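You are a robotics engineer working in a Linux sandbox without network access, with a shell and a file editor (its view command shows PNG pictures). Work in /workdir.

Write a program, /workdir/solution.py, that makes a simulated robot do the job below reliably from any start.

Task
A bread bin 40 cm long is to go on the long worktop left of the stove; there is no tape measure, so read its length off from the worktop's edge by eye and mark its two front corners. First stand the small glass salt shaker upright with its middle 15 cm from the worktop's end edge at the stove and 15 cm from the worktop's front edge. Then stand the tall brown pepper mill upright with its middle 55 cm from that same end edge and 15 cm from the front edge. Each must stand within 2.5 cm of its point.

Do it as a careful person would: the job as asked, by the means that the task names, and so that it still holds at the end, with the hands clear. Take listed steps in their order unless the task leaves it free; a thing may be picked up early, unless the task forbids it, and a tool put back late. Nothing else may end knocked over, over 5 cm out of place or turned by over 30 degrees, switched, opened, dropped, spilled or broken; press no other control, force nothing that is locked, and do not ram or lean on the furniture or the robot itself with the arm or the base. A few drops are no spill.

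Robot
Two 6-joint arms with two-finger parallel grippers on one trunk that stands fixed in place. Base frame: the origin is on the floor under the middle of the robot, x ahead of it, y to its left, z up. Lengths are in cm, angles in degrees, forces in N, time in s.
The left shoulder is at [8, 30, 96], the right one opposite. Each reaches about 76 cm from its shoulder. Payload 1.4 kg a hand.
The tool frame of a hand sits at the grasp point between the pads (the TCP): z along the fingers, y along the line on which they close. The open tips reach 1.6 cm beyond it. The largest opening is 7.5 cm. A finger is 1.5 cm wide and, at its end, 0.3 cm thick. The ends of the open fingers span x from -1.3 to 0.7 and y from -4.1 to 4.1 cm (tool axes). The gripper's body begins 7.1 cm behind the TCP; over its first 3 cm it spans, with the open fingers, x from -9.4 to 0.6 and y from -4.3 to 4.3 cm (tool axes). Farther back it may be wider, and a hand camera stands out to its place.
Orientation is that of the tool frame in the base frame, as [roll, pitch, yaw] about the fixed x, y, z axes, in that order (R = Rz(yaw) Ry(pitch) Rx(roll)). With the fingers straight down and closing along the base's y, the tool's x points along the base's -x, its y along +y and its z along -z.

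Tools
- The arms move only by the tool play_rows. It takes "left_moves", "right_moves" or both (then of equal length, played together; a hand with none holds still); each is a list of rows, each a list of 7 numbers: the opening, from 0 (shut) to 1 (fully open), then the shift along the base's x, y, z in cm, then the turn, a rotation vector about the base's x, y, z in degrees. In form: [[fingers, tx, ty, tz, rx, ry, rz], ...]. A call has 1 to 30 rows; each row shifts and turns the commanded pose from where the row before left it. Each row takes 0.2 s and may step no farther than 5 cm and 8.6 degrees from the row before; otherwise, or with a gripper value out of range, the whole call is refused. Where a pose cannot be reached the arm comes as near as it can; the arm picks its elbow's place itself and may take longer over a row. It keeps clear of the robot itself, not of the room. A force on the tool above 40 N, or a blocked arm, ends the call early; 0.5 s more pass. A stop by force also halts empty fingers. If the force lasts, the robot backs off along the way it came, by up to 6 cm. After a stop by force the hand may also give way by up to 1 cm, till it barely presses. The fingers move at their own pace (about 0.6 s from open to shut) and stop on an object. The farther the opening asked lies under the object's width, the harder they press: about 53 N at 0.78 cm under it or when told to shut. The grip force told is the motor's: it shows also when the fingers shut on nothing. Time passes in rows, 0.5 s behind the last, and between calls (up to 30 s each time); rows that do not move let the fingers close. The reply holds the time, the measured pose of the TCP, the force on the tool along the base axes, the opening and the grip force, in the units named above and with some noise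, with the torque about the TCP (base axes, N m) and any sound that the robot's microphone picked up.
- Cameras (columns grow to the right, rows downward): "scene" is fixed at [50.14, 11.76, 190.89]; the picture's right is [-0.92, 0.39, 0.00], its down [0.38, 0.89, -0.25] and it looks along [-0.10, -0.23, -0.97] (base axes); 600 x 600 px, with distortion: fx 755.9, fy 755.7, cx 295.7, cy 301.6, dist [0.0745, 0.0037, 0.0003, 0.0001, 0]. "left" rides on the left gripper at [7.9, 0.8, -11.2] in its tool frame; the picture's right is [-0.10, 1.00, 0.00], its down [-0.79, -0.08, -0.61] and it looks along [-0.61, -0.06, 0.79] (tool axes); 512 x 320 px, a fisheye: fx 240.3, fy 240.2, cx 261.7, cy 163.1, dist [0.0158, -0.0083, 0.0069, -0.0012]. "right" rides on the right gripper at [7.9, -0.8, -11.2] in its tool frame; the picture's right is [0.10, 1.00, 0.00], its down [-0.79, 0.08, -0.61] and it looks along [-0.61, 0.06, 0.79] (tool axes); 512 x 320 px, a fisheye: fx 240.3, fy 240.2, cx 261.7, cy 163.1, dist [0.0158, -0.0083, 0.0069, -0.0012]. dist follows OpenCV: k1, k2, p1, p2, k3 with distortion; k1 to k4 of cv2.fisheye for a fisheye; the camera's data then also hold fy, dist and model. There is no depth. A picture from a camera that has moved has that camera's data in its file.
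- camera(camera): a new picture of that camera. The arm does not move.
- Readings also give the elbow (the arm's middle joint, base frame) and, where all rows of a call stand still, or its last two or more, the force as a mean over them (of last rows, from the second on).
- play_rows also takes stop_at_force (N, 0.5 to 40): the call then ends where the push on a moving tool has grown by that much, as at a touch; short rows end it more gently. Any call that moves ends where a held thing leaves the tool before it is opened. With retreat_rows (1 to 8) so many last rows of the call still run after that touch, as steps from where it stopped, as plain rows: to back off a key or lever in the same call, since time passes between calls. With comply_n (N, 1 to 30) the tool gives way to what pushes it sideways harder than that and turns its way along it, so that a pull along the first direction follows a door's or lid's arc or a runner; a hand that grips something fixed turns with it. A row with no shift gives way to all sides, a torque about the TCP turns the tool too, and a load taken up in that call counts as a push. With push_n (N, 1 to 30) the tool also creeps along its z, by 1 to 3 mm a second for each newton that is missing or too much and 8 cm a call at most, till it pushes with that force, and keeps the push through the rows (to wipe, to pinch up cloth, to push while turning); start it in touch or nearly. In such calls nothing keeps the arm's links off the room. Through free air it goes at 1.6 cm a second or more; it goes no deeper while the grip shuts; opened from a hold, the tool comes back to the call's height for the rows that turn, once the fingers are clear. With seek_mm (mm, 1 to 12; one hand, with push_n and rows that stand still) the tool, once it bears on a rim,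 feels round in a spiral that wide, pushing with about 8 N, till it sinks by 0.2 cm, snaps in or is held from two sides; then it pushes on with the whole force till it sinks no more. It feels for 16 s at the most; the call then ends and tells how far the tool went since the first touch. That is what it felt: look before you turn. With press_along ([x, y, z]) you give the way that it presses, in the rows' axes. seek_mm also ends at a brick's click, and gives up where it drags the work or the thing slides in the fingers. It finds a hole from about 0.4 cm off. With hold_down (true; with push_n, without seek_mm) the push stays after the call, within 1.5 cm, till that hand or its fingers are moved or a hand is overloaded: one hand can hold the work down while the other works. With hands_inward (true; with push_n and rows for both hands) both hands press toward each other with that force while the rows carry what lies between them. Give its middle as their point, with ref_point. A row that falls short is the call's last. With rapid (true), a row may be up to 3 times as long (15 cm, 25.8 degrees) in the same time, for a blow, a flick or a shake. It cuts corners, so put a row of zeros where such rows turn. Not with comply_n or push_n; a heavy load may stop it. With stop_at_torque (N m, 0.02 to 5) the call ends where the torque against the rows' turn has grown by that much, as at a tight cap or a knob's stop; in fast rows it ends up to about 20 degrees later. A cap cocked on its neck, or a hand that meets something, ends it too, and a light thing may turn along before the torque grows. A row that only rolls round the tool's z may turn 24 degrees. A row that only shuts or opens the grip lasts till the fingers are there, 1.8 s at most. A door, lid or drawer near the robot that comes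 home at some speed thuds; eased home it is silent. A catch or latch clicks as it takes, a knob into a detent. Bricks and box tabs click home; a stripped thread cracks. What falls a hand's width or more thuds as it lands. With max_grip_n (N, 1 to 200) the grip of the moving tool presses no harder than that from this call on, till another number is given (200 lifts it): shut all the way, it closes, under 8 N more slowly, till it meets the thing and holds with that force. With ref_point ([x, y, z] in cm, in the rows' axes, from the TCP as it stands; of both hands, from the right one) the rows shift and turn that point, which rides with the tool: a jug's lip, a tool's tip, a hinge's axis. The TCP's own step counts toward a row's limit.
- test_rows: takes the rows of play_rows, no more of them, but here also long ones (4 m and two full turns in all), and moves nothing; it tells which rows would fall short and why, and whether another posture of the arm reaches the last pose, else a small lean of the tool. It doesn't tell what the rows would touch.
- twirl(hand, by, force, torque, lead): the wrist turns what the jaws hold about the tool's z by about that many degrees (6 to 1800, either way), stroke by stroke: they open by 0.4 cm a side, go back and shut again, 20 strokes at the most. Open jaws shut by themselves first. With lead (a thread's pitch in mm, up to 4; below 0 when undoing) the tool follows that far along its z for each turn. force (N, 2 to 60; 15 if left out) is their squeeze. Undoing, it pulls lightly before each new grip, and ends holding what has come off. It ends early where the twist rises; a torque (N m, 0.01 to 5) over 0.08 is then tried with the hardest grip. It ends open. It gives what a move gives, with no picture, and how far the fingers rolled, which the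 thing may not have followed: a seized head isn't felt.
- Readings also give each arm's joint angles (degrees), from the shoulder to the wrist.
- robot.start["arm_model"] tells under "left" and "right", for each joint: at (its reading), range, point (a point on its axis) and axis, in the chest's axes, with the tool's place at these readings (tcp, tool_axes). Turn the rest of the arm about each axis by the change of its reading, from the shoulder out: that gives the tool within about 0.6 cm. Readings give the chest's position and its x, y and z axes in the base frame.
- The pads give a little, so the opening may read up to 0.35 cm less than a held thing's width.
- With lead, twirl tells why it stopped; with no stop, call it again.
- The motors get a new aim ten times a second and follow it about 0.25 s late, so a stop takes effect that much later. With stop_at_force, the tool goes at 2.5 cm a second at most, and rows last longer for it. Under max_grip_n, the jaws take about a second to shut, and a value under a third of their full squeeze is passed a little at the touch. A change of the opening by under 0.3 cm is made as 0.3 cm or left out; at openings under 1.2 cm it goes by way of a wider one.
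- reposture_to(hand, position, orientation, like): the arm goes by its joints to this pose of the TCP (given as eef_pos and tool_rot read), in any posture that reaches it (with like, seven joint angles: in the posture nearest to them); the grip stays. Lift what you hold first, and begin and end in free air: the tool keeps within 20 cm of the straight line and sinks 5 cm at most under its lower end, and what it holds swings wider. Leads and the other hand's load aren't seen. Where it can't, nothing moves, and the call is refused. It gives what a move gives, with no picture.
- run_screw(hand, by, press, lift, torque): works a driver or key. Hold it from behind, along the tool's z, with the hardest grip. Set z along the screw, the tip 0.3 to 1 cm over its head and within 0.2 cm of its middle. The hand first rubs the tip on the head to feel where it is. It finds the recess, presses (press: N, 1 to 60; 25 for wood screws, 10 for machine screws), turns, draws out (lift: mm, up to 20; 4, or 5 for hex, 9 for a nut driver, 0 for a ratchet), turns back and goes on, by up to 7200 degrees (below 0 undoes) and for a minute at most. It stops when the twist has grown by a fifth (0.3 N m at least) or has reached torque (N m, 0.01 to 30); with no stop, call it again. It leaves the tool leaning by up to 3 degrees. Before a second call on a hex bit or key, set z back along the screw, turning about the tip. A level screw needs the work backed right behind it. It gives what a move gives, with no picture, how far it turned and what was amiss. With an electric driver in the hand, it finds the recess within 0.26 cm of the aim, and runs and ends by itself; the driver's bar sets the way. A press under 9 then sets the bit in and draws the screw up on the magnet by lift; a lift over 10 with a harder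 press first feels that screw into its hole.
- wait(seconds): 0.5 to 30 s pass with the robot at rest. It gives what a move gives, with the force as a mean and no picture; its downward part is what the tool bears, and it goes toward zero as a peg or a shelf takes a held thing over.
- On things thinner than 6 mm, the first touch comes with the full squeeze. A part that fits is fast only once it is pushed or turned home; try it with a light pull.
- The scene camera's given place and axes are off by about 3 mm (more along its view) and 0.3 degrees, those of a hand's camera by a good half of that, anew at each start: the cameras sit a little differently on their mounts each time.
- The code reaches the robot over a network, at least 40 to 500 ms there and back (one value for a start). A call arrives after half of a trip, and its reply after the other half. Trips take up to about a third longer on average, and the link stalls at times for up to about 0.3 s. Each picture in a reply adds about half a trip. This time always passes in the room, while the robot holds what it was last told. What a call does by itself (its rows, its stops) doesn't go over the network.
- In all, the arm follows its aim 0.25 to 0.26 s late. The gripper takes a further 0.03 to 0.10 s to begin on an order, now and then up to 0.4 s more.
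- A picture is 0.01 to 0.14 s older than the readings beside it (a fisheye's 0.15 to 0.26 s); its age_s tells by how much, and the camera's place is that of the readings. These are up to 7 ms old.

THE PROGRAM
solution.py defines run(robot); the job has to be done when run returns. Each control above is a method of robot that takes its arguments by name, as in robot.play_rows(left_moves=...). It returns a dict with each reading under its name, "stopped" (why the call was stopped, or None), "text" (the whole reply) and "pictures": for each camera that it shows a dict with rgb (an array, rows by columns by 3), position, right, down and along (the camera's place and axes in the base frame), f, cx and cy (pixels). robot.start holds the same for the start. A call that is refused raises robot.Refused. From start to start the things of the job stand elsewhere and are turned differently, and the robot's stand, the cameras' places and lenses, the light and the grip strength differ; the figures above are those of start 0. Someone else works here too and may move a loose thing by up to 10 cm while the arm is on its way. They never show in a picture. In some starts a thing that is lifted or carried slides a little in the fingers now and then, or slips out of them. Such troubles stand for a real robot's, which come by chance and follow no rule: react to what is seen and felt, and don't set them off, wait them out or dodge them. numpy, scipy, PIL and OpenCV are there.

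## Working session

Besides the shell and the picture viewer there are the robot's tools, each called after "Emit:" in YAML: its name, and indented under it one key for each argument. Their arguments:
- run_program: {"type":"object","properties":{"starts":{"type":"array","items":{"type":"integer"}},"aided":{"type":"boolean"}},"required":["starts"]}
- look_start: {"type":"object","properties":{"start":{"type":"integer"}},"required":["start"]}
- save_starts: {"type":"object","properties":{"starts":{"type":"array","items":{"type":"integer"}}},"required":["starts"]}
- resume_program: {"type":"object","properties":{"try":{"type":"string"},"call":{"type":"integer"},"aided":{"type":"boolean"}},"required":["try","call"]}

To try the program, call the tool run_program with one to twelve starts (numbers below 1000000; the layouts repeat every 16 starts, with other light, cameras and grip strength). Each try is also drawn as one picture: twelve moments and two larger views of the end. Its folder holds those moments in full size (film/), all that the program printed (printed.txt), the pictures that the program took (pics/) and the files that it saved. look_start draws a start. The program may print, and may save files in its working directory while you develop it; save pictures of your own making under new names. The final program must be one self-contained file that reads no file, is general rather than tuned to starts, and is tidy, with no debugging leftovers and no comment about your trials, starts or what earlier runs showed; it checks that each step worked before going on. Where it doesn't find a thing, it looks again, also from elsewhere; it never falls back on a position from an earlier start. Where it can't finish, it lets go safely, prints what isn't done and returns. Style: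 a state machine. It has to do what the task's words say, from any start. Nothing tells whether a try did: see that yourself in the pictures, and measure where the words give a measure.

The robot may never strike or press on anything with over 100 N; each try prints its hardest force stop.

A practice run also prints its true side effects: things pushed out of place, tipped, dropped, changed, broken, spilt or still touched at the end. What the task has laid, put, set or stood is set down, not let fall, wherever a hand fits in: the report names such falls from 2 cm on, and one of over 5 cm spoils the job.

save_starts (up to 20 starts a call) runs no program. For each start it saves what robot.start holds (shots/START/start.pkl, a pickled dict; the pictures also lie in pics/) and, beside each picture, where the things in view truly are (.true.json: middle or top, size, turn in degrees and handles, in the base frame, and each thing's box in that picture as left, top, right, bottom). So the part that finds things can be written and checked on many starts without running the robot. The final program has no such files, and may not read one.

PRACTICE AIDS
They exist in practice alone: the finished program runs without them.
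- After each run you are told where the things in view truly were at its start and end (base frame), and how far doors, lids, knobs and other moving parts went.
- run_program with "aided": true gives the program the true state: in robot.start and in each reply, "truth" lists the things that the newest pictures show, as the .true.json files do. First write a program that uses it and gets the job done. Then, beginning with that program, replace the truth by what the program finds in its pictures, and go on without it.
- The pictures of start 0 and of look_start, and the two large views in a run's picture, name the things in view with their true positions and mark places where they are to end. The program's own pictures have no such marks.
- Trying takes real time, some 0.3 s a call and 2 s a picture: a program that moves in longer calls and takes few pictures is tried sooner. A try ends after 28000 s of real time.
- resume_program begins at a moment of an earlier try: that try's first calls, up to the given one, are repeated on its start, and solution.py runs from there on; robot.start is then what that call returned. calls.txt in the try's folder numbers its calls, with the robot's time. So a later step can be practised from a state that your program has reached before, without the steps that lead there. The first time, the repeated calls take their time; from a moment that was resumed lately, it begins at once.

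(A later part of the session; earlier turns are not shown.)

```bash
cd /workdir && sed -n 1,420p solution.py
```

```text
"""Mark the front corners of a bread bin on the worktop with the salt shaker and the pepper mill.

The scene camera measures the worktop's corner and finds the two things. The hand cameras steer
each grasp, and find the stove's edge where the scene camera does not show it.
Lengths are in cm and angles in degrees, in the base frame unless said otherwise.
"""

from dataclasses import dataclass
from enum import Enum, auto
from functools import cached_property
from itertools import product

import cv2
import numpy as np
from scipy import ndimage
from scipy.spatial.transform import Rotation

TOP = 91.4  # height of the kitchen's worktop
UP = np.array([0.0, 0.0, 1.0])


# --- Geometry ---

def turn(angle):
    """Rotation about the vertical."""
    return Rotation.from_euler("z", angle, degrees=True).as_matrix()


def level_direction(heading):
    h = np.radians(heading)
    return np.stack([np.cos(h), np.sin(h), np.zeros_like(h)], -1)


def hand_axes(heading, dip):
    """Tool axes with the fingers `dip` below the horizon, closing level, the camera underneath."""
    along = level_direction(heading) * np.cos(np.radians(dip)) - UP * np.sin(np.radians(dip))
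    across = level_direction(np.add(heading, 90.0))
    return np.stack([np.cross(across, along), across, along], -1)


def lattice(*ranges):
    return np.stack(np.meshgrid(*ranges, indexing="ij"), -1)


def span(half, step):
    count = round(half / step)
    return np.arange(-count, count + 1) * step


def plane_grid(xs, ys, yaw, height=0.0):
    """Points at a height over the worktop; xs and ys run along its edges."""
    return lattice(xs, ys, [TOP + height])[:, :, 0] @ turn(yaw).T


def at_height(point, z):
    return np.array([point[0], point[1], z])


def level_distance(a, b):
    return np.linalg.norm(np.subtract(a, b)[..., :2], axis=-1)


def ramp(value, zero, one):
    """Soft threshold; what is not seen (NaN) counts as 0."""
    return np.nan_to_num(np.clip((value - zero) / (one - zero), 0.0, 1.0))


def row_quantile(values, share, fewest):
    """Quantile of what is seen in each row; 0 where fewer than `fewest` values are seen."""
    values = np.sort(values, axis=1)
    seen = np.isfinite(values).sum(1)
    picked = values[np.arange(len(values)), (share * np.maximum(seen - 1, 0)).astype(int)]
    return np.where(seen >= fewest, picked, 0.0)


# --- Pictures ---

class Picture:
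    """A picture as logarithms of lightness, red over green and blue over red.

    Pixels that are hidden by the robot or lie outside the picture read NaN.
    """

    def __init__(self, data):
        self.lens = data
        self.position = np.array(data["position"], float)
        self.axes = np.array([data["right"], data["down"], data["along"]], float).T
        smooth = cv2.GaussianBlur(np.asarray(data["rgb"], np.float32), (0, 0), 0.6)
        r, g, b = np.moveaxis(np.log(smooth + 8.0), -1, 0)
        self.tones = np.stack([(r + g + b) / 3, r - g, b - r], -1)
        self.light = self.tones[..., 0].copy()
        self.glare = smooth.max(-1) > 248.0
        if data["model"] == "fisheye":
            v, u = np.indices(self.light.shape)
            self.tones[np.hypot(u - data["cx"], v - data["cy"]) > 1.07 * data["f"]] = np.nan

    def pixels_of_rays(self, rays):
        lens, k = self.lens, self.lens["dist"]
        x, y, z = np.moveaxis(rays.astype(np.float32), -1, 0)
        if lens["model"] == "fisheye":
            r = np.hypot(x, y) + 1e-6
            t = np.arctan2(r, z)
            s = t * np.polyval(np.float32([k[3], k[2], k[1], k[0], 1]), t * t) / r
            a, b = x * s, y * s
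        else:
            x, y = x / z, y / z
            r2 = x * x + y * y
            s = np.polyval(np.float32([k[4], k[1], k[0], 1]), r2)
            a = x * s + 2 * k[2] * x * y + k[3] * (r2 + 2 * x * x)
            b = y * s + 2 * k[3] * x * y + k[2] * (r2 + 2 * y * y)
        return np.stack([lens["f"] * a + lens["cx"], lens["fy"] * b + lens["cy"]], -1).astype(np.float32)

    def pixels(self, points):
        return self.pixels_of_rays((points - self.position) @ self.axes)

    def sample(self, points):
        """Tones at points of the room."""
        pixels = self.pixels(points).reshape(len(points), -1, 2)
        tones = cv2.remap(self.tones, pixels, None, cv2.INTER_LINEAR, borderValue=(np.nan,) * 4)
        return tones.reshape(points.shape)

    @cached_property
    def glints(self):
        return cv2.dilate(cv2.morphologyEx(self.light, cv2.MORPH_TOPHAT, np.ones((6, 6))), np.ones((11, 11)))

    def glint(self, points):
        """How far the brightest small spot near each point stands out."""
        return cv2.remap(self.glints, self.pixels(points)[None], None, cv2.INTER_LINEAR)[0]

    def hide(self, points):
        """Blank the convex hull of these points."""
        mask = np.zeros(self.light.shape, np.uint8)
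        outline = cv2.convexHull(np.round(self.pixels(points.reshape(-1, 3))).astype(np.int32))
        cv2.fillConvexPoly(mask, outline, 1)
        self.tones[mask > 0] = np.nan

    def set_neutral(self, tone):
        """Count all tones from this one, which cancels exposure and colour cast."""
        self.tones -= np.float32(tone)


def circle(count):
    return level_direction(np.arange(count) * 360.0 / count)


def ring_tones(picture, feet, height, radii):
    """Tones [foot, radius, angle, tone] on level rings around upright axes."""
    rings = np.multiply.outer(radii, circle(24)) + height * UP
    return picture.sample(feet[:, None, None] + rings)


# --- The worktop ---

def find_front_edge(picture):
    """(yaw, offset) of the worktop's front edge: the innermost long step in lightness."""
    xs = np.arange(20.0, 62.0, 0.1)

    def steps(yaw):
        light = picture.sample(plane_grid(xs, span(70.0, 0.5), yaw))[..., 0]
        return row_quantile(light[4:] - light[:-4], 0.4, 70).clip(0)

    yaw = 0.0
    for half, step in ((15.0, 0.75), (0.6, 0.1)):
        yaw = max(yaw + span(half, step), key=lambda angle: (steps(angle) ** 2).sum())
    rise = steps(yaw)
    peaks = np.flatnonzero((rise == ndimage.maximum_filter1d(rise, 7)) & (rise > 0.06))
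    return (yaw, xs[peaks[-1] + 2]) if len(peaks) else None


def worktop_tone(picture, yaw, front):
    """The worktop's usual tone, where it is not overexposed."""
    points = plane_grid(front + np.arange(1.0, 26.0, 0.5), np.arange(-25.0, 45.0, 0.5), yaw)
    glare = cv2.remap(picture.glare.astype(np.uint8), picture.pixels(points), None, cv2.INTER_NEAREST)
    return np.nanmedian(picture.sample(points)[glare == 0], axis=0)


def find_end_edge(picture, yaw, front):
    """Offset of the worktop's end: the thin dark gap to the stove, with bare worktop left of it."""
    ys = np.arange(-80.0, 25.0, 0.1)
    tones = picture.sample(plane_grid(front + np.arange(0.7, 26.0, 0.25), ys, yaw)).swapaxes(0, 1)
    light = ndimage.grey_erosion(np.nan_to_num(tones[..., 0], nan=9.0), (3, 1))
    depth = np.minimum(tones[:-14, :, 0], tones[14:, :, 0]) - light[7:-7]
    depth = row_quantile(np.where(depth > -4.0, depth, np.nan), 0.35, 20)
    peaks = np.flatnonzero((depth == ndimage.maximum_filter1d(depth, 15)) & (depth > 0.1))
    if not len(peaks) or depth[peaks[-1]] < 0.2:
        return None
    gap = peaks[-1] + 7
    beside = tones[gap + 8:gap + 90, np.isfinite(tones[gap, :, 0])]
    unevenness = row_quantile(np.abs(beside[5:, :, 0] - beside[:-5, :, 0]), 0.5, 10)
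    return ys[gap] + 0.25 if unevenness.max(initial=0.0) < 0.2 else None


def grain(picture, points):
    """The worktop's fine speckle, with even contrast, on a grid of points."""
    light = picture.sample(points)[..., 0]
    seen = np.isfinite(light).astype(np.float32)
    light = np.nan_to_num(light)
    fine, coarse = (cv2.GaussianBlur(light, (0, 0), s) / (cv2.GaussianBlur(seen, (0, 0), s) + 1e-6)
                    for s in (1.2, 5.0))
    speckle = (fine - coarse) * seen
    return speckle / np.sqrt(cv2.GaussianBlur(speckle ** 2, (0, 0), 8.0) + 1e-5)


def register(picture, scene, yaw, front):
    """Shift a hand picture's camera till it shows the speckle where the scene picture does."""
    step, slack = 0.15, 30
    middle = (picture.position @ turn(yaw))[1]
    points = plane_grid(front + np.arange(-3.5, 26.0, step), middle + np.arange(-15.0, 35.0, step), yaw)
    known = grain(scene, points)
    matches = []
    for rise in span(3.0, 0.25):
        seen = grain(picture, points - rise * UP)[slack:-slack, slack:-slack]
        match = cv2.matchTemplate(known, seen, cv2.TM_CCORR_NORMED)
        i, j = np.unravel_index(match.argmax(), match.shape)
        shift = turn(yaw) @ [(i - slack) * step, (j - slack) * step, rise]
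        matches.append((match.max(), match.std(), shift))
    best, spread, shift = max(matches, key=lambda m: m[0])
    if best < max(0.15, 5.0 * spread):
        return False
    picture.position = picture.position + shift
    return True


class Worktop:
    """The worktop's frame, from its front corner at the stove, and what stands on it."""

    CELL = 0.25
    CLUTTER_HEIGHT = 5.5
    STOVE_HEIGHT = 13.0

    def __init__(self, yaw, front, end):
        self.yaw, self.front, self.end = yaw, front, end
        self.clutter_distance = None

    def point(self, inward, along):
        return turn(self.yaw) @ [self.front + inward, self.end + along, TOP]

    def local(self, points):
        """Distance from the front edge, from the end edge and from the top."""
        return points @ turn(self.yaw) - [self.front, self.end, TOP]

    def grid(self, inward, along, height=0.0):
        return plane_grid(self.front + inward, self.end + along, self.yaw, height)

    def map_clutter(self, picture):
        """Whatever has sharp outlines or a foreign colour is taken for a low obstacle."""
        cells = self.grid(np.arange(0.0, 50.0, self.CELL), np.arange(0.0, 100.0, self.CELL), self.CLUTTER_HEIGHT / 2)
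        tones = picture.sample(cells)
        slope = np.hypot(*np.gradient(tones, axis=(0, 1)))
        sharp = slope[..., 0] + 2.0 * slope[..., 1] + slope[..., 2] > 0.16
        foreign = (np.abs(tones[..., 1]) > 0.3) | (np.abs(tones[..., 2]) > 0.8)
        marks = ndimage.binary_closing(sharp | foreign, iterations=2)
        margin = int(3.0 / self.CELL)
        marks[:margin] = marks[:, :margin] = False
        labels, _ = ndimage.label(marks)
        marks &= np.bincount(labels.ravel())[labels] * self.CELL ** 2 > 2.5
        marks[-1] = True
        self.clutter_distance = ndimage.distance_transform_edt(~ndimage.binary_fill_holes(marks)) * self.CELL

    def distances(self, points):
        """Distances of points from the top, from the clutter and from what stands on the stove."""
        inward, along, height = np.moveaxis(self.local(points), -1, 0)
        outside = np.maximum(-inward, 0.0)
        clutter = ndimage.map_coordinates(self.clutter_distance, [inward / self.CELL, along / self.CELL],
                                          order=1, mode="nearest")
        return (np.where(outside > 0.0, np.hypot(outside, height.clip(0)), height),
                np.hypot(clutter + outside, (height - self.CLUTTER_HEIGHT).clip(0)),
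                np.hypot((along + 3.0).clip(0), (height - self.STOVE_HEIGHT).clip(0)))


# --- The two things ---

def mill_from_above(picture, feet):
    """Likeness (0 to 1) to the mill's head: a dark brown rim around a steel nut."""
    light, red, _ = np.moveaxis(ring_tones(picture, feet, 15.5, [2.1, 2.75]), -1, 0)
    rim = (ramp(red[:, 0], 0.0, 0.15) * ramp(red[:, 0], 0.75, 0.55)).mean(1)
    step = red[:, 0] - red[:, 1] + 0.3 * (light[:, 1] - light[:, 0])
    outline = np.sort(ramp(step, 0.05, 0.4), axis=1)[:, 8:].mean(1) * ramp(row_quantile(step, 0.4, 12), 0.0, 0.25)
    nut = ring_tones(picture, feet, 17.3, [0.25])[:, 0, :, 1].mean(1)
    return rim ** 2 * outline * ramp(red[:, 0].mean(1) - nut, 0.0, 0.2)


def shaker_from_above(picture, feet):
    """Likeness (0 to 1) to the shaker's cap: a dark grey, glinting disc with plain worktop around it."""
    rings = ring_tones(picture, feet, 7.9, [0.3, 0.7, 1.05, 1.4, 2.05, 2.6, 3.2])
    light, red, blue = np.moveaxis(rings, -1, 0)
    low, around, high = (row_quantile(light[:, 5], share, 17) for share in (0.25, 0.5, 0.75))
    outside = np.where(np.isfinite(light[:, 4:6]), light[:, 4:6], around[:, None, None])
    step = np.sort(outside.max(1) - light[:, 1:4].min(1), axis=1)[:, 2:12].mean(1)
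    dark = ramp(light[:, 1:3].mean((1, 2)) - around, -0.1, -0.4) * ramp(light[:, 1].mean(1), -0.25, -0.55)
    tint = blue[:, :2].mean((1, 2))
    grey = (ramp(tint - blue[:, 3].mean(1), -0.2, 0.1) * ramp(tint, 0.6, 0.4)
            * ramp(np.abs(red[:, :4].mean((1, 2))), 0.2, 0.08))
    plain = ((high > low) * ramp(high - low, 0.9, 0.45) * ramp(around, -0.9, -0.55)
             * ramp(row_quantile(blue[:, 5], 0.5, 17), -0.4, -0.2)
             * ramp(row_quantile(np.abs(red[:, 4:] + 0.07).max(1), 0.7, 15), 0.37, 0.22))
    smooth = ramp(row_quantile(np.abs(np.diff(light[:, 5:])).reshape(len(feet), -1), 0.4, 1), 0.16, 0.07)
    return ramp(step, 0.05, 0.6) * dark * grey * plain * smooth * ramp(picture.glint(feet + 8.2 * UP), 0.0, 0.95)


def brown(tones):
    return ramp(tones[..., 1], -0.05, 0.15)


def white(tones):
    return ramp(tones[..., 2], -0.05, 0.2)


def any_tone(tones):
    return np.full(tones.shape[:-1], 0.8)


@dataclass(frozen=True)
class Part:
    """A convex part of a thing's side view; outline that faces outside `facing` is not used."""
    profile: tuple  # (height, radius) pairs
    tone: object
    facing: tuple = (-1.0, 1.0)  # range of the outline normal's upward component


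@dataclass(frozen=True)
class Thing:
    name: str
    goal: tuple  # from the front edge, from the end edge
    radius: float
    height: float
    grip_heights: tuple
    grip_widths: tuple
    dips: tuple  # of the fingers, the best first
    from_above: object
    parts: tuple
    seam: tuple  # height and radius of the dark line around it

    def hull(self, foot, margin):
        rings = [circle(12) * (r + margin) + z * UP for part in self.parts for z, r in part.profile]
        return foot + np.concatenate(rings + [circle(12) * (self.radius + margin), [self.height * UP]])


SHAKER = Thing(
    name="salt shaker", goal=(15.0, 15.0), radius=2.1, height=8.8,
    grip_heights=(5.2, 7.3), grip_widths=(2.6, 4.5), dips=(38.0, 44.0, 32.0, 52.0, 28.0, 24.0, 21.0, 18.0),
    from_above=shaker_from_above, seam=(3.1, 1.85),
    parts=(Part(((0.45, 1.85), (3.1, 1.85), (5.2, 1.7)), white),
           Part(((6.85, 1.62), (7.7, 1.6), (8.3, 1.25), (8.65, 0.7), (8.8, 0.1)), any_tone)))
MILL = Thing(
    name="pepper mill", goal=(15.0, 55.0), radius=2.8, height=18.0,
    grip_heights=(10.0, 10.5), grip_widths=(3.7, 5.7), dips=(33.0, 39.0, 27.0, 45.0, 21.0, 15.0),
    from_above=mill_from_above, seam=(12.05, 2.2),
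    parts=(Part(((0.0, 2.65), (0.5, 2.78), (11.7, 2.22)), brown, (-1.0, 0.3)),
           Part(((12.1, 2.2), (15.4, 2.38), (16.0, 2.2), (16.4, 1.8)), brown, (-0.3, 0.5))))


def sightings_from_above(picture, worktop, thing):
    """(likeness, foot) of the best places for the upright thing in a scene picture."""
    feet = worktop.grid(np.arange(1.6, 45.0, 0.4), np.arange(4.0, 86.0, 0.4))
    likeness = np.concatenate([thing.from_above(picture, rows.reshape(-1, 3)) for rows in np.array_split(feet, 9)])
    likeness = likeness.reshape(feet.shape[:2])
    sightings = []
    for _ in range(4):
        peak = feet[np.unravel_index(likeness.argmax(), likeness.shape)]
        likeness[level_distance(feet, peak) < 3.5] = 0.0
        sightings.append(refine_from_above(picture, thing, peak))
    return sightings


def refine_from_above(picture, thing, foot):
    near = foot + lattice(span(1.0, 0.1), span(1.0, 0.1), [0.0]).reshape(-1, 3)
    likeness = thing.from_above(picture, near).astype(float)
    return likeness.max(), np.average(near, axis=0, weights=likeness ** 4 + 1e-12)


def outline_probes(thing, sight):
    """Per part: points and outward normals of its outline, seen along `sight` (camera to foot)."""
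    ahead = sight * [1, 1, 0] / np.linalg.norm(sight[:2])
    plane = np.array([np.cross(ahead, UP), UP])
    probes = []
    for part in thing.parts:
        rays = sight + np.concatenate([circle(48) * r + z * UP for z, r in part.profile])
        flat = (rays * (sight @ ahead / (rays @ ahead))[:, None] - sight) @ plane.T
        hull = cv2.convexHull(flat.astype(np.float32))[:, 0]
        hull = np.vstack([hull, hull[:1]])
        run = np.concatenate([[0.0], np.cumsum(np.linalg.norm(np.diff(hull, axis=0), axis=1))])
        marks = np.linspace(0.0, run[-1], 36, endpoint=False)
        before, points, after = (np.stack([np.interp(marks + s, run, c, period=run[-1]) for c in hull.T], -1)
                                 for s in (-0.1, 0.0, 0.1))
        normals = (after - before)[:, ::-1] * [1, -1]
        normals /= np.linalg.norm(normals, axis=1, keepdims=True)
        normals *= np.sign(((points - points.mean(0)) * normals).sum(1))[:, None]
        used = (normals[:, 1] >= part.facing[0]) & (normals[:, 1] <= part.facing[1])
        probes.append((part, points[used] @ plane, normals[used] @ plane))
    return probes


def mean_of_seen(values):
    """Mean of each row; where little is seen it tends to a middling value."""
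    seen = np.isfinite(values)
    return (np.where(seen, values, 0.0).sum(1) + 0.8) / (seen.sum(1) + 2.0)


def from_the_side(picture, thing, sight, feet, reach):
    """Likeness (0 to 1) of each part, and of the seam, to a side view of the thing."""
    fits = []
    for part, points, normals in outline_probes(thing, sight):
        outer, inner, core = (picture.sample(feet[:, None] + points + normals * s) for s in (reach, -reach, -0.5))
        contrast = np.abs(outer - inner) @ np.float32([1.0, 2.5, 1.5])
        fits.append(mean_of_seen(contrast / (contrast + 0.3) * part.tone(core)))
    height, radius = thing.seam
    facing = np.degrees(np.arctan2(-sight[1], -sight[0]))
    seam = feet[:, None] + radius * level_direction(facing + span(45.0, 15.0)) + height * UP
    light = [picture.sample(seam + s * UP)[..., 0] for s in (-0.4, 0.4, -reach / 3, 0.0, reach / 3)]
    depth = (np.min(light[:2], axis=0) - np.min(light[2:], axis=0)).clip(0)
    fits.append(mean_of_seen(depth / (depth + 0.1)))
    return np.stack(fits, -1)


def fit_from_the_side(picture, thing, expected, doubt):
    """(likeness, foot) of the upright thing in a hand picture, within `doubt` of the expected foot."""
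    foot = expected
    for reach, halves, steps in ((0.3, doubt * np.array([1.0, 0.9, 0.7]), (0.24, 0.6, 0.25)),
                                 (0.18, (0.3, 1.2, 0.6), (0.06, 0.15, 0.075))):
```

```bash
cd /workdir && sed -n 420,800p solution.py
```

```text
                                 (0.18, (0.3, 1.2, 0.6), (0.06, 0.15, 0.075))):
        sight = foot - picture.position
        ahead = sight + thing.height / 2 * UP
        ahead /= np.linalg.norm(ahead)
        aside = np.cross(ahead, UP) / np.linalg.norm(ahead[:2])
        feet = foot + lattice(*map(span, halves, steps)).reshape(-1, 3) @ [aside, ahead, UP]
        likeness = from_the_side(picture, thing, sight, feet, reach) @ [0.45, 0.4, 0.15]
        foot = feet[np.argmax(likeness - 0.04 * (((feet - expected) / doubt) ** 2).sum(1))]
    parts = from_the_side(picture, thing, sight, foot[None], 0.25)[0]
    return np.prod(parts.clip([0.0, 0.0, 0.25]) ** [0.4, 0.35, 0.25]), foot


# --- The hand's true orientation ---

def straight_lines(picture):
    """Unit normals (camera axes) of the planes through a picture's straight edges, and their spread."""
    focal, centre = 230.0, np.array([400, 260])
    v, u = np.indices(2 * centre[::-1])
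    pixels = picture.pixels_of_rays(np.stack([u - centre[0], v - centre[1], np.full(u.shape, focal)], -1))
    flat = cv2.remap(picture.light, pixels, None, cv2.INTER_CUBIC, borderMode=cv2.BORDER_REPLICATE)
    flat = np.clip((flat - np.median(flat)) * 85.0 + 150.0, 0, 255).astype(np.uint8)
    seen = np.isfinite(cv2.remap(picture.tones, pixels, None, cv2.INTER_LINEAR, borderValue=(np.nan,) * 4)[..., 0])
    seen = ndimage.binary_erosion(seen, iterations=4)
    found = cv2.createLineSegmentDetector(cv2.LSD_REFINE_STD, quant=0.7).detect(flat)[0]
    ends = np.zeros((0, 2, 2)) if found is None else found.reshape(-1, 2, 2)
    ends = ends[ndimage.map_coordinates(seen, ends.mean(1).T[::-1], order=0)]
    rays = np.concatenate([ends - centre, np.full((len(ends), 2, 1), focal)], -1)
    rays /= np.linalg.norm(rays, axis=-1, keepdims=True)
    normals = np.cross(rays[:, 0], rays[:, 1])
    length = np.linalg.norm(normals, axis=1)
    long = length > 0.05
    return normals[long] / length[long, None], np.hypot(0.004, 0.0012 / length[long])


class Twist:
    """The turn from the tool's axes as read to the true ones.

    It is found from the kitchen's tiles, cupboards and edges, which run along the room's three axes.
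    """

    TRIALS = lattice(*[np.radians(span(10.0, 1.25))] * 3).reshape(-1, 3)

    def __init__(self):
        self.matrix = np.eye(3)
        self.turns = Rotation.from_rotvec(self.TRIALS).as_matrix()
        self.votes = np.zeros(len(self.TRIALS))

    def learn(self, normals, spread, axes):
        """`normals` are in the tool's axes, and `axes` are these, as read, in the room's axes."""
        misfit = np.abs(axes @ self.turns @ normals.T).min(1)
        self.votes = 0.75 * self.votes + np.exp(-0.5 * (misfit / np.hypot(spread, 0.012)) ** 2) @ (0.01 / spread)
        likely = self.votes * np.exp(-0.5 * (self.TRIALS ** 2).sum(1) / 0.35 ** 2)
        pooled = twist = self.turns[np.argmax(likely)]
        stiffness = 1.0 / np.radians(0.4) ** 2
        for _ in range(10):
            turned = normals @ twist.T
            nearest = axes[np.abs(turned @ axes.T).argmin(1)]
            misfit = (turned * nearest).sum(1)
            slope = np.cross(turned, nearest)
            weighted = slope.T / (spread * (1.0 + (misfit / (2.0 * spread)) ** 2)) ** 2
            drift = Rotation.from_matrix(twist @ pooled.T).as_rotvec()
            step = np.linalg.solve(weighted @ slope + stiffness * np.eye(3), weighted @ misfit + stiffness * drift)
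            twist = Rotation.from_rotvec(-step).as_matrix() @ twist
        self.matrix = twist


# --- The arms ---

class Interrupted(Exception):
    """A move ended early."""

    def __init__(self, arm, reason):
        super().__init__(reason)
        self.arm = arm


# The hand as balls in the tool's axes: x, y, z and radius.
HAND_BALLS = np.array(
    [(x, side * y, z, r) for side in (1, -1) for x, y, z, r in (
        (-0.2, 3.9, 1.0, 0.7), (0.1, 3.9, -2.0, 0.6), (-3.0, 3.9, -2.0, 0.6), (0.1, 3.9, -5.0, 0.6),
        (-6.0, 3.9, -5.0, 0.6), (-1.4, 2.4, -8.8, 2.2), (-7.4, 2.4, -8.8, 2.2))]
    + [(-4.4, 0.0, -13.0, 3.8), (-4.4, 0.0, -18.0, 4.0), (-4.4, 0.0, -24.0, 4.2),
       (3.5, 0.0, -13.0, 1.3), (8.6, 0.0, -12.2, 2.0)])
CUBE = lattice(*[[-1.0, 1.0]] * 3).reshape(-1, 3)
TRANSIT = TOP + 26.0  # the hand passes over everything on the worktop at this height


class Arm:
    """One arm. Its poses are true ones: the readings, corrected by what the hand camera has seen."""

    def __init__(self, robot, side):
        self.robot, self.side = robot, side
        self.outward = 1.0 if side == "left" else -1.0
        self.twist = Twist()
        self.offset = np.zeros(3)
        self.opening = 1.0
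        self.take_readings(robot.start)
        self.aim, self.aim_axes = self.read_position, self.read_axes

        model = robot.start["arm_model"][side]
        base, shoulder, _, elbow, wrist, yaw_joint, roll_joint = np.array(model["point"])
        tool_axes = np.array(model["tool_axes"]).T
        self.base = np.array(robot.start["chest position"]) + [base[0], base[1], shoulder[2]]
        self.shoulder_out = level_distance(shoulder, base)
        self.upper_arm, self.forearm = np.linalg.norm(elbow - shoulder), np.linalg.norm(wrist - elbow)
        self.knuckle = (roll_joint - model["tcp"]) @ tool_axes
        self.knuckle[2] = ((yaw_joint - model["tcp"]) @ tool_axes)[2]
        self.wrist_link = np.linalg.norm((wrist - model["tcp"]) @ tool_axes - self.knuckle)

    def take_readings(self, reply):
        self.read_position = np.array(reply[self.side + "_eef_pos"], float)
        self.read_axes = Rotation.from_euler("xyz", reply[self.side + "_tool_rot"], degrees=True).as_matrix()
        self.elbow = np.array(reply[self.side + "_elbow"], float)
        self.width = reply[self.side + "_width"]

    @property
    def position(self):
        return self.read_position + self.offset

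    @property
    def axes(self):
        return self.read_axes @ self.twist.matrix

    @property
    def heading(self):
        return np.degrees(np.arctan2(-self.axes[0, 1], self.axes[1, 1]))

    @property
    def lead(self):
        """How far the command lies ahead of the soft arm."""
        return self.aim - self.read_position

    def bearing(self, points):
        away = points - self.base
        return np.degrees(np.arctan2(away[..., 1], away[..., 0]))

    def linkage(self, positions, axes):
        """Elbow, wrist and the reach to spare at these poses."""
        axes = axes @ self.twist.matrix.T
        knuckle = positions - self.offset + axes @ self.knuckle
        outward = level_direction(self.bearing(knuckle))
        normal = np.cross(UP, outward)
        link = axes[..., 2] - normal * (axes[..., 2] * normal).sum(-1, keepdims=True)
        wrist = knuckle - self.wrist_link * link / np.linalg.norm(link, axis=-1, keepdims=True)
        shoulder = self.base + self.shoulder_out * outward
        stretch = np.linalg.norm(wrist - shoulder, axis=-1, keepdims=True)
        toward = (wrist - shoulder) / stretch
        run = (stretch ** 2 + self.upper_arm ** 2 - self.forearm ** 2) / (2 * stretch)
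        rise = np.sqrt((self.upper_arm ** 2 - run ** 2).clip(0))
        elbow = shoulder + run * toward + rise * np.cross(toward, normal)
        return elbow, wrist, self.upper_arm + self.forearm - stretch[..., 0]

    def hide_in(self, scene):
        """Blank this arm in a scene picture."""
        wrist = self.position + self.axes @ HAND_BALLS[-3, :3]
        for ends in ((self.base, self.elbow), (self.elbow, wrist)):
            scene.hide(np.array(ends)[:, None] + 4.5 * CUBE)
        hand = np.vstack([HAND_BALLS[:, None, :3] + (HAND_BALLS[:, None, 3:] + 1.0) * CUBE,
                          [(-12.0, 0.0, -17.0) + 4.5 * CUBE]])
        scene.hide(self.position + hand @ self.axes.T)

    def play(self, rows):
        for first in range(0, len(rows), 30):
            batch = np.array(rows[first:first + 30], float)
            try:
                reply = self.robot.play_rows(**{self.side + "_moves": batch.tolist()})
            except self.robot.Refused as refusal:
                raise Interrupted(self, str(refusal)) from refusal
            self.take_readings(reply)
            self.aim = self.aim + batch[:, 1:4].sum(0)
            for spin in batch[:, 4:]:
                self.aim_axes = Rotation.from_rotvec(spin, degrees=True).as_matrix() @ self.aim_axes
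            if reply["stopped"] or "out of reach" in reply["text"]:
                self.aim, self.aim_axes = self.read_position, self.read_axes
            if reply["stopped"]:
                raise Interrupted(self, reply["stopped"])

    def step_to(self, position, axes):
        """The shift and the turn that take the command to a pose, with no allowance for sag."""
        spin = Rotation.from_matrix(axes @ self.twist.matrix.T @ self.aim_axes.T).as_rotvec(degrees=True)
        return position - self.offset - self.aim, spin

    def reaches(self, way, axes):
        rows = [np.concatenate([[1.0], *self.step_to(way[0], axes)]).tolist()]
        rows += [[1.0, *step.tolist(), 0.0, 0.0, 0.0] for step in np.diff(way, axis=0)]
        return "fall short" not in self.robot.test_rows(**{self.side + "_moves": rows})["text"]

    def shift(self, by, spin=np.zeros(3), speed=1.5):
        """Shift and turn the command, at `speed` cm a row at most, easing in and out."""
        steps = int(np.ceil(max(np.linalg.norm(by) / speed, np.linalg.norm(spin) / min(7.5, 3.0 * speed), 1.0)))
        shares = np.convolve(np.ones(steps) / steps, [0.5, 0.5])
        self.play([[self.opening, *(by * share), *(spin * share)] for share in shares])

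    def go(self, position, axes, speed=3.5):
        self.shift(*self.step_to(position, axes), speed)

    def settle(self, position, axes, within):
        """Bring the reading to a pose, leading the command by what the soft joints fall short."""
        for attempt in range(4):
            miss = position - self.position
            spin = Rotation.from_matrix(axes @ self.axes.T).as_rotvec(degrees=True)
            there = np.linalg.norm(miss) < within and np.linalg.norm(spin) < 1.5
            if there or (attempt and np.linalg.norm(self.lead + miss) > 3.0):
                return
            self.shift(miss, spin)

    def way_out(self, position, heading):
        """Back and up from between the things, then to where the hand passes over everything."""
        ahead = level_direction(heading)
        clear = position + np.interp(position[2] - TOP, [15.0, 21.0], [7.0, 0.0]) * (UP - ahead)
        back = max(level_distance(clear, self.base) - 42.0, 0.0)
        return [position, clear, at_height(clear - back * ahead, TRANSIT)]

    def grip(self, opening):
        """Move the fingers gently to an opening."""
        openings = np.append(np.linspace(self.width / 7.5, opening, 6)[1:], [opening] * 2).clip(0.0, 1.0)
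        self.opening = opening
        self.play([[value, 0, 0, 0, 0, 0, 0] for value in openings])

    def parking_place(self, swing=25.0, reach=19.0):
        return at_height(self.base + reach * level_direction(self.outward * swing), TRANSIT)

    def park(self, swing=25.0, reach=19.0, dip=48.0):
        self.go(self.parking_place(swing, reach), hand_axes(self.outward * swing, dip))

    def look(self, yaw):
        """A picture of the hand camera at its true pose, without the gripper. `yaw` is the room's."""
        picture = Picture(self.robot.camera(camera=self.side)["pictures"][self.side])
        half = self.width / 2
        for side in (1, -1):
            finger = [(x, side * y, z) for y in (half - 0.1, half + 0.7)
                      for x, z in ((0.8, 1.8), (-1.5, 1.8), (0.8, -7.1), (-9.6, -7.1))]
            picture.hide(self.read_position + np.array(finger) @ self.read_axes.T)
        body = lattice(np.linspace(-9.6, 0.8, 5), span(4.8, 1.2), [-9.5, -6.9])
        picture.hide(self.read_position + body @ self.read_axes.T)
        picture.set_neutral(np.nanmedian(picture.tones.reshape(-1, 3), axis=0))

        normals, spread = straight_lines(picture)
        self.twist.learn(normals @ picture.axes.T @ self.read_axes, spread, turn(-yaw) @ self.read_axes)
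        correction = self.axes @ self.read_axes.T
        picture.position = self.position + correction @ (picture.position - self.read_position)
        picture.axes = correction @ picture.axes
        return picture


# --- Planning ---

STAND_OFFS = (12.0, 8.0, 4.0, 0.0)  # the hand looks again at each of these distances from the grasp
LIFT = 2.0
CREEP = 0.35  # the soft arm pushes a thing this far ahead as it bears down on the worktop


@dataclass
class Station:
    """A place where a hand takes up or stands a thing."""
    arm: Arm
    thing: Thing
    foot: np.ndarray
    heading: float
    dip: float
    picking: bool

    @property
    def axes(self):
        return hand_axes(self.heading, self.dip)

    @cached_property
    def grip_height(self):
        """A flatter hand grips higher up, to keep its camera off the worktop."""
        lowest = (HAND_BALLS[:, :3] @ self.axes[2] - HAND_BALLS[:, 3]).min()
        return np.clip(1.6 - lowest, *self.thing.grip_heights)

    def hand_place(self, stand_off=0.0):
        grip = self.grip_height
        height = np.interp(stand_off, STAND_OFFS[::-1], [grip, grip + 0.6, grip + 2.8, self.thing.height + 4.5])
        back = stand_off if self.picking else CREEP
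        return self.foot + height * UP - back * level_direction(self.heading)

    @property
    def way(self):
        """The way of the empty hand to or from this station, from its high end down."""
        if not self.picking:
            return self.arm.way_out(self.hand_place(), self.heading)[::-1]
        back = max(STAND_OFFS[0], level_distance(self.foot, self.arm.base) - 42.0)
        return [at_height(self.hand_place(back), TRANSIT)] + [self.hand_place(s) for s in STAND_OFFS]

    def kinship(self, other):
        """1 for the same station, falling to 0 for unlike ones."""
        apart = np.array([(self.heading - other.heading) / 12.0, (self.dip - other.dip) / 6.0,
                          level_distance(self.foot, other.foot) / 3.0])
        return (self.arm is other.arm and self.picking == other.picking) * np.exp(-apart @ apart)


@dataclass
class Plan:
    pick: Station
    place: Station
    path: np.ndarray  # rows of x, y, z and heading for the hand, at the height of the grasp
    cost: float


def densify(corners):
    """Short steps from corner to corner; a corner is x, y, z and, it may be, an angle."""
    step = [1.5, 1.5, 1.5, 4.0][:len(corners[0])]
    legs = [np.linspace(a, b, int(np.linalg.norm((b - a) / step)) + 2)[1:] for a, b in zip(corners, corners[1:])]
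    return np.vstack([corners[0]] + legs)


class Planner:
    """Chooses the arm, the hand's direction and a way that keep clear of everything."""

    UNSAFE = 100.0

    def __init__(self, worktop, arms):
        self.worktop, self.arms = worktop, arms
        self.setbacks = []  # (penalty, station) for stations that did not work

    def discourage(self, station, penalty):
        self.setbacks.append((penalty, station))

    def cost(self, arm, positions, axes, standing, load=None):
        """Penalty for what comes close on these poses; from UNSAFE on they are not to be taken."""
        elbow, wrist, spare = arm.linkage(positions, axes)
        centres = [positions[:, None] + HAND_BALLS[:, :3] @ np.swapaxes(axes, -1, -2),
                   np.linspace(elbow, wrist, 6, axis=1)]
        radii = [HAND_BALLS[:, 3], np.full(6, 3.8)]
        top = (self.worktop.distances(centres[0])[0] - radii[0]).min()
        if load:
            centres.append(positions[:, None] + np.outer([load.radius - load.grip_heights[0], 0.0], UP))
            radii.append([load.radius] * 2)
        centres, radii = np.concatenate(centres, axis=1), np.concatenate(radii)
        clutter, stove = ((d - radii).min() for d in self.worktop.distances(centres)[1:])
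        tall = min([(np.hypot((level_distance(centres, foot) - thing.radius).clip(0),
                              (centres[..., 2] - TOP - thing.height).clip(0)) - radii).min()
                    for thing, foot in standing.items()], default=np.inf)
        total = 0.0
        for gap, least, ample, weight in ((spare.min(), -1.0, 3.0, 2.0), (top, 0.3, 2.5, 2.0), (tall, 0.4, 4.0, 2.0),
                                          (stove, 0.0, 4.0, 1.0), (clutter, -np.inf, 2.5, 1.0)):
            total += weight * max(ample - gap, 0.0) ** 2 + self.UNSAFE * (gap < least)
        return total

    def best_station(self, arm, thing, foot, dip, picking, standing):
        options = []
        for skew in span(52.5, 7.5):
            station = Station(arm, thing, foot, arm.bearing(foot) + skew, dip, picking)
            cost = self.cost(arm, densify(station.way), station.axes, standing) + (skew / 20.0) ** 2
            options.append((cost + sum(penalty * station.kinship(s) for penalty, s in self.setbacks), station))
        return min(options, key=lambda option: option[0])

    def best_path(self, pick, place, standing):
        arm = pick.arm
        first, last = (np.append(s.hand_place(), s.heading - arm.bearing(s.foot)) for s in (pick, place))
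        routes = [[first, last]]
        for share, heading, distance in product((0.15, 0.5, 0.85), range(0, 360, 45), (6.0, 13.0)):
            via = first + share * (last - first) + np.append(distance * level_direction(heading), 0.0)
            if self.worktop.local(via[:3])[0] > 6.0:
                routes.append([first, via, last])
        options = []
        for route in routes:
            path = densify(route)
            path[:, 3] += arm.bearing(path[:, :3])
            cost = self.cost(arm, path[:, :3] + LIFT * UP, hand_axes(path[:, 3], pick.dip), standing, pick.thing)
            options.append((cost + 0.1 * len(path) + 0.3 * len(route), path))
        return min(options, key=lambda option: option[0])

    def cheapest(self, thing, goal, standing):
        """The best plan by which one arm takes the thing to the goal, or None."""
        foot = standing[thing]
        others = {other: place for other, place in standing.items() if other is not thing}
        best = None
        for arm, (rank, dip) in product(self.arms, enumerate(thing.dips)):
            bound = best.cost if best else self.UNSAFE
            pick_cost, pick = self.best_station(arm, thing, foot, dip, True, others)
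            place_cost, place = self.best_station(arm, thing, goal, dip, False, others)
            cost = 0.4 * rank + pick_cost + place_cost + 0.05 * level_distance(foot, arm.base)
            if cost < bound:
                path_cost, path = self.best_path(pick, place, others)
                if cost + path_cost < bound:
                    best = Plan(pick, place, path, cost + path_cost)
        return best
```

```bash
cd /workdir && sed -n 800,1149p solution.py
```

```text
    def plan(self, thing, goal, standing):
        """The best plan that the robot finds within its reach, or None."""
        for _ in range(12):
            plan = self.cheapest(thing, goal, standing)
            if plan is None:
                break
            beyond = [s for s in (plan.pick, plan.place) if not s.arm.reaches(s.way, s.axes)]
            if not beyond:
                return plan
            for station in beyond:
                self.discourage(station, self.UNSAFE)
        return None

    def detour(self, thing, goal, standing):
        """A plan that stands one of the things on a free spot, after which `thing` can go to its goal."""
        spots = [self.worktop.point(*spot) for spot in product((10.0, 19.0), (27.0, 35.0, 43.0, 67.0))]
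        moves = sorted(product(standing, spots), key=lambda move: level_distance(standing[move[0]], move[1]))
        for mover, spot in moves:
            if level_distance(standing[mover], spot) > 4.0 and self.cheapest(thing, goal, {**standing, mover: spot}):
                plan = self.plan(mover, spot, standing)
                if plan:
                    return plan
        return None


# --- The job ---

class State(Enum):
    START = auto()
    SURVEY = auto()
    LOCATE = auto()
    CHOOSE = auto()
    SEARCH = auto()
    APPROACH = auto()
    GRASP = auto()
    CARRY = auto()
    SET_DOWN = auto()
    RELEASE = auto()
    WITHDRAW = auto()
    REPORT = auto()
    END = auto()


class Job:
    """The state machine: the method of each state returns the next state."""

    ORDER = (SHAKER, MILL)
    GOOD, FAIR = 1.1, 1.8  # measured distances from its point: to be aimed for, and to be left alone at last
    SEEN_FROM_ABOVE, SEEN_FROM_THE_SIDE = 0.4, 0.42
    MOST_TRIES, MOST_SEARCHES, MOST_STOPS = 20, 4, 12

    def __init__(self, robot):
        self.robot = robot
        self.left, self.right = self.arms = Arm(robot, "left"), Arm(robot, "right")
        self.arm = self.right  # the arm at work
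        self.neutral = self.worktop = self.planner = None
        self.standing, self.last_seen = {}, {}
        self.doubted = []  # (thing, foot) of sightings that led to nothing
        self.tolerance = {thing: self.GOOD for thing in self.ORDER}
        self.plan = None
        self.grasp_lead = self.grasp_width = None
        self.tries = self.searches = self.stops = 0

    def run(self):
        state = State.START
        while state is not State.END:
            try:
                state = getattr(self, state.name.lower())()
            except Interrupted as stop:
                print(f"{state.name} was interrupted: {stop}")
                self.arm = stop.arm
                state = self.after_stop(state)

    def after_stop(self, state):
        """The way on after a move has ended early: stand down what is held, let go, draw back, look again."""
        self.stops += 1
        if state is State.APPROACH:
            self.planner.discourage(self.plan.pick, 40.0)
        if state is State.CARRY and self.holds():
            return State.SET_DOWN
        if state in (State.GRASP, State.CARRY, State.SET_DOWN):
            return State.RELEASE
        if self.stops > self.MOST_STOPS and state in (State.RELEASE, State.WITHDRAW):
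            return State.REPORT
        return State.RELEASE if state is State.RELEASE else State.WITHDRAW

    # Looking

    def scene(self):
        picture = Picture(self.robot.camera(camera="scene")["pictures"]["scene"])
        for arm in self.arms:
            arm.hide_in(picture)
        if self.neutral is not None:
            picture.set_neutral(self.neutral)
        return picture

    def scenes(self):
        """Scene pictures with the parked arms swung this way and that."""
        yield self.scene()
        for swing in (60.0, 25.0, -5.0):
            for arm in self.arms:
                arm.park(swing)
            yield self.scene()

    def park_arms(self):
        for arm in self.arms:
            if level_distance(arm.position, arm.parking_place()) > 3.0:
                arm.park()

    def trust(self, thing, foot):
        """How far a sighting fits what is known: the last place of the thing, and looks that were in vain."""
        moved = level_distance(foot, self.last_seen[thing]) if thing in self.last_seen else 10.0
        in_vain = sum(other is thing and level_distance(foot, place) < 2.0 for other, place in self.doubted)
        return np.interp(moved, [2.5, 4.0, 12.0, 16.0], [1.7, 1.0, 1.0, 0.7]) * 0.5 ** in_vain

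    def sightings(self, scene, least):
        found = {}
        for thing in (MILL, SHAKER):
            likeness, foot = max(((likeness * self.trust(thing, foot), foot)
                                  for likeness, foot in sightings_from_above(scene, self.worktop, thing)),
                                 key=lambda sighting: sighting[0])
            if likeness > least:
                found[thing] = foot
                scene.hide(thing.hull(foot, 0.15))
        return found

    def anything_moved(self, things):
        found = self.sightings(self.scene(), 0.75)
        return any(level_distance(found[thing], self.standing[thing]) > 2.0 for thing in things if thing in found)

    def miss(self, thing):
        return level_distance(self.standing[thing], self.worktop.point(*thing.goal))

    def steer(self, stand_off):
        """Bring the hand to a distance from the thing by its camera; False if that does not show the thing."""
        arm, pick = self.arm, self.plan.pick
        for attempt in range(4):
            first_look = stand_off == STAND_OFFS[0] and attempt == 0
            if first_look:
                arm.go(pick.hand_place(stand_off), pick.axes, speed=2.5)
            arm.settle(pick.hand_place(stand_off), pick.axes, within=0.3 + 0.08 * stand_off)
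            picture = arm.look(self.worktop.yaw)
            likeness, seen = fit_from_the_side(picture, pick.thing, pick.foot, 4.0 if first_look else 2.0)
            offset = arm.offset + pick.foot - seen
            if likeness < self.SEEN_FROM_THE_SIDE or np.linalg.norm(offset) > 5.0:
                if first_look:
                    self.doubted.append((pick.thing, pick.foot))
                return False
            arm.offset = offset
            if np.linalg.norm(pick.hand_place(stand_off) - arm.position) < 0.65 + 0.2 * stand_off:
                break
        return True

    def holds(self):
        narrowest, widest = self.plan.pick.thing.grip_widths
        return narrowest < self.arm.width < widest

    # The states

    def start(self):
        """Raise the hands from in front of the cupboards and fold them out of the scene camera's view."""
        for arm in self.arms:
            arm.shift(max(TOP + 11.0 - arm.position[2], 0.0) * UP, speed=3.5)
            arm.park()
        return State.SURVEY

    def survey(self):
        """Measure the worktop's front edge and its end at the stove."""
        for scene in self.scenes():
            edge = find_front_edge(scene)
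            if edge is None:
                continue
            yaw, front = edge
            for arm in self.arms:
                arm.look(yaw)
            end = find_end_edge(scene, yaw, front)
            if end is None:
                end = self.end_edge_by_hand(scene, yaw, front)
            if end is not None:
                self.neutral = worktop_tone(scene, yaw, front)
                self.worktop = Worktop(yaw, front, end)
                self.planner = Planner(self.worktop, self.arms)
                return State.LOCATE
        return State.REPORT

    def end_edge_by_hand(self, scene, yaw, front):
        """Look for the end edge with the right hand's camera, tied to the scene picture by the speckle."""
        arm, end = self.right, None
        arm.park()
        for along in (-22.0, -34.0, -10.0):
            arm.go(turn(yaw) @ [min(front + 2.0, 38.0), along, TOP + 17.0], hand_axes(yaw, 66.0))
            picture = arm.look(yaw)
            end = find_end_edge(picture, yaw, front) if register(picture, scene, yaw, front) else None
            if end is not None:
                break
        arm.park()
        return end

    def locate(self):
        """Measure where the two things stand, and what else is on the worktop."""
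        self.park_arms()
        self.standing = {}
        for scene in self.scenes():
            self.standing = self.sightings(scene, self.SEEN_FROM_ABOVE) | self.standing
            for thing, foot in self.standing.items():
                scene.hide(thing.hull(foot, 1.2))
            if len(self.standing) == len(self.ORDER):
                break
        self.worktop.map_clutter(scene)
        self.park_arms()
        return State.CHOOSE

    def choose(self):
        """Plan for the first thing that is not on its point."""
        self.last_seen |= self.standing
        if len(self.standing) < len(self.ORDER):
            return State.SEARCH
        for thing in self.ORDER:
            if self.miss(thing) < self.tolerance[thing]:
                self.tolerance[thing] = self.FAIR
                continue
            self.tries += 1
            if self.tries > self.MOST_TRIES:
                break
            goal = self.worktop.point(*thing.goal)
            self.plan = (self.planner.plan(thing, goal, self.standing)
                         or self.planner.detour(thing, goal, self.standing))
            if self.plan is None:
                self.doubted.append((thing, self.standing[thing]))
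                return State.LOCATE
            self.arm, mover = self.plan.pick.arm, self.plan.pick.thing
            print(f"Going for the {mover.name}, {self.miss(mover):.1f} cm from its point.")
            return State.APPROACH
        return State.REPORT

    def search(self):
        """Look along the worktop with the hand cameras for a thing that the scene camera does not show."""
        self.searches += 1
        if self.searches > self.MOST_SEARCHES:
            return State.REPORT
        thing = next(thing for thing in self.ORDER if thing not in self.standing)
        print(f"Searching for the {thing.name}.")
        yaw, scene = self.worktop.yaw, self.scene()
        cells = self.worktop.grid(np.arange(6.0, 40.0, 6.0), np.arange(6.0, 90.0, 6.0)).reshape(-1, 3)
        for arm, swing in product(self.arms, (-35.0, 10.0)):
            arm.offset = np.zeros(3)
            arm.park(swing, reach=24.0, dip=55.0)
            picture = arm.look(yaw)
            register(picture, scene, yaw, self.worktop.front)
            arm.park()
            near = cells[level_distance(cells, picture.position) < 55.0]
            in_view = np.isfinite(picture.sample(near + 4.0 * UP)[:, 0])
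            fits = [fit_from_the_side(picture, thing, cell, 3.6) for cell in near[in_view]]
            fits = [(likeness * self.trust(thing, foot) ** 0.2, foot) for likeness, foot in fits]
            likeness, foot = max(fits, key=lambda fit: fit[0], default=(0.0, None))
            if likeness > 0.48:
                sight = foot - picture.position
                self.standing[thing] = picture.position + sight * (TOP - picture.position[2]) / sight[2]
                return State.CHOOSE
        return State.LOCATE

    def approach(self):
        """Close in on the thing in steps; before each step, see that nothing has been moved."""
        arm, pick = self.arm, self.plan.pick
        arm.offset = np.zeros(3)
        arm.go(pick.way[0], pick.axes)
        arm.look(self.worktop.yaw)
        for stand_off in STAND_OFFS:
            if self.anything_moved(self.standing) or not self.steer(stand_off):
                self.planner.discourage(pick, 10.0)
                return State.WITHDRAW
        aside, ahead, above = np.abs((pick.hand_place() - arm.position) @ turn(pick.heading - 90.0))
        if aside > 0.9 or ahead > 0.9 or above > 1.5:
            self.planner.discourage(pick, 20.0)
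            return State.WITHDRAW
        return State.GRASP

    def grasp(self):
        """Shut the fingers; go on if they hold the thing and its way is still as planned."""
        self.arm.grip(0.0)
        self.grasp_lead, self.grasp_width = self.arm.lead, self.arm.width
        others = [thing for thing in self.standing if thing is not self.plan.pick.thing]
        if self.holds() and not self.anything_moved(others):
            return State.CARRY
        self.planner.discourage(self.plan.pick, 10.0)
        return State.RELEASE

    def carry(self):
        """Lift the thing a little and take it to its place, leg by leg. If it slides, stand it down there."""
        arm, path, thing = self.arm, self.plan.path, self.plan.pick.thing
        del self.standing[thing]
        height = arm.position[2] + LIFT
        for _ in range(4):
            if height - arm.position[2] > 0.7:
                arm.shift((height - arm.position[2]) * UP, speed=1.0)
        for first in range(0, len(path) - 1, 3):
            if abs(arm.width - self.grasp_width) > 0.11:
                print(f"The {thing.name} has slid in the fingers.")
                return State.SET_DOWN if self.holds() else State.RELEASE
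            leg = np.diff(path[first:first + 4], axis=0)
            leg[0, 2] += np.clip(height - arm.position[2], -1.0, 1.0)
            self.last_seen[thing] = at_height(path[first], TOP)
            arm.play([[0.0, *step[:3], 0.0, 0.0, step[3]] for step in leg])
        self.tolerance[thing] = min(self.tolerance[thing] + 0.2, self.FAIR)
        self.last_seen[thing] = self.plan.place.foot
        return State.SET_DOWN

    def set_down(self):
        """Lower the thing till the worktop bears it: the command sinks and the hand does not."""
        arm = self.arm
        for _ in range(16):
            before = arm.position[2]
            arm.shift(-0.7 * UP)
            pressed = self.grasp_lead[2] - arm.lead[2]
            if before - arm.position[2] < 0.22 and pressed > 0.5:
                arm.shift((pressed - 0.2) * UP)
                break
        return State.RELEASE

    def release(self):
        self.arm.grip(1.0)
        return State.WITHDRAW

    def withdraw(self):
        """Draw the open hand back, raise it and park it."""
        arm = self.arm
        here, clear, high = arm.way_out(arm.position, arm.heading)
        arm.shift(clear - here)
        arm.go(high, hand_axes(arm.heading, 40.0))
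        arm.park()
        if self.stops > self.MOST_STOPS:
            return State.REPORT
        return State.START if self.worktop is None else State.LOCATE

    def report(self):
        if self.worktop is None:
            print("Not done: the worktop's corner at the stove could not be measured; nothing was moved.")
            return State.END
        for thing in self.ORDER:
            if thing not in self.standing:
                print(f"Not done: the {thing.name} was not seen standing on the worktop.")
            else:
                verdict = "Done" if self.miss(thing) < self.FAIR else "Not done"
                print(f"{verdict}: the {thing.name} stands {self.miss(thing):.1f} cm from its point.")
        return State.END


def run(robot):
    Job(robot).run()
```

```bash
cd /workdir && ls runs/019_start3011; cat runs/019_start3011/printed.txt; cat runs/019_start3005/printed.txt
```

```text
calls.txt
film
film.png
pics
printed.txt
solution.py
Going for the salt shaker, 25.1 cm from its point.
CARRY was interrupted: stopped in row 3 (right hand): the held thing left the tool; the commanded pose is now the measured one
Going for the salt shaker, 24.9 cm from its point.
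Going for the pepper mill, 8.1 cm from its point.
Done: the salt shaker stands 0.5 cm from its point.
Done: the pepper mill stands 0.4 cm from its point.
Going for the salt shaker, 17.8 cm from its point.
The salt shaker has slid in the fingers.
Going for the salt shaker, 14.3 cm from its point.
Going for the pepper mill, 7.9 cm from its point.
The pepper mill has slid in the fingers.
Going for the pepper mill, 7.8 cm from its point.
The pepper mill has slid in the fingers.
Going for the pepper mill, 8.1 cm from its point.
Done: the salt shaker stands 0.9 cm from its point.
Done: the pepper mill stands 1.0 cm from its point.
```

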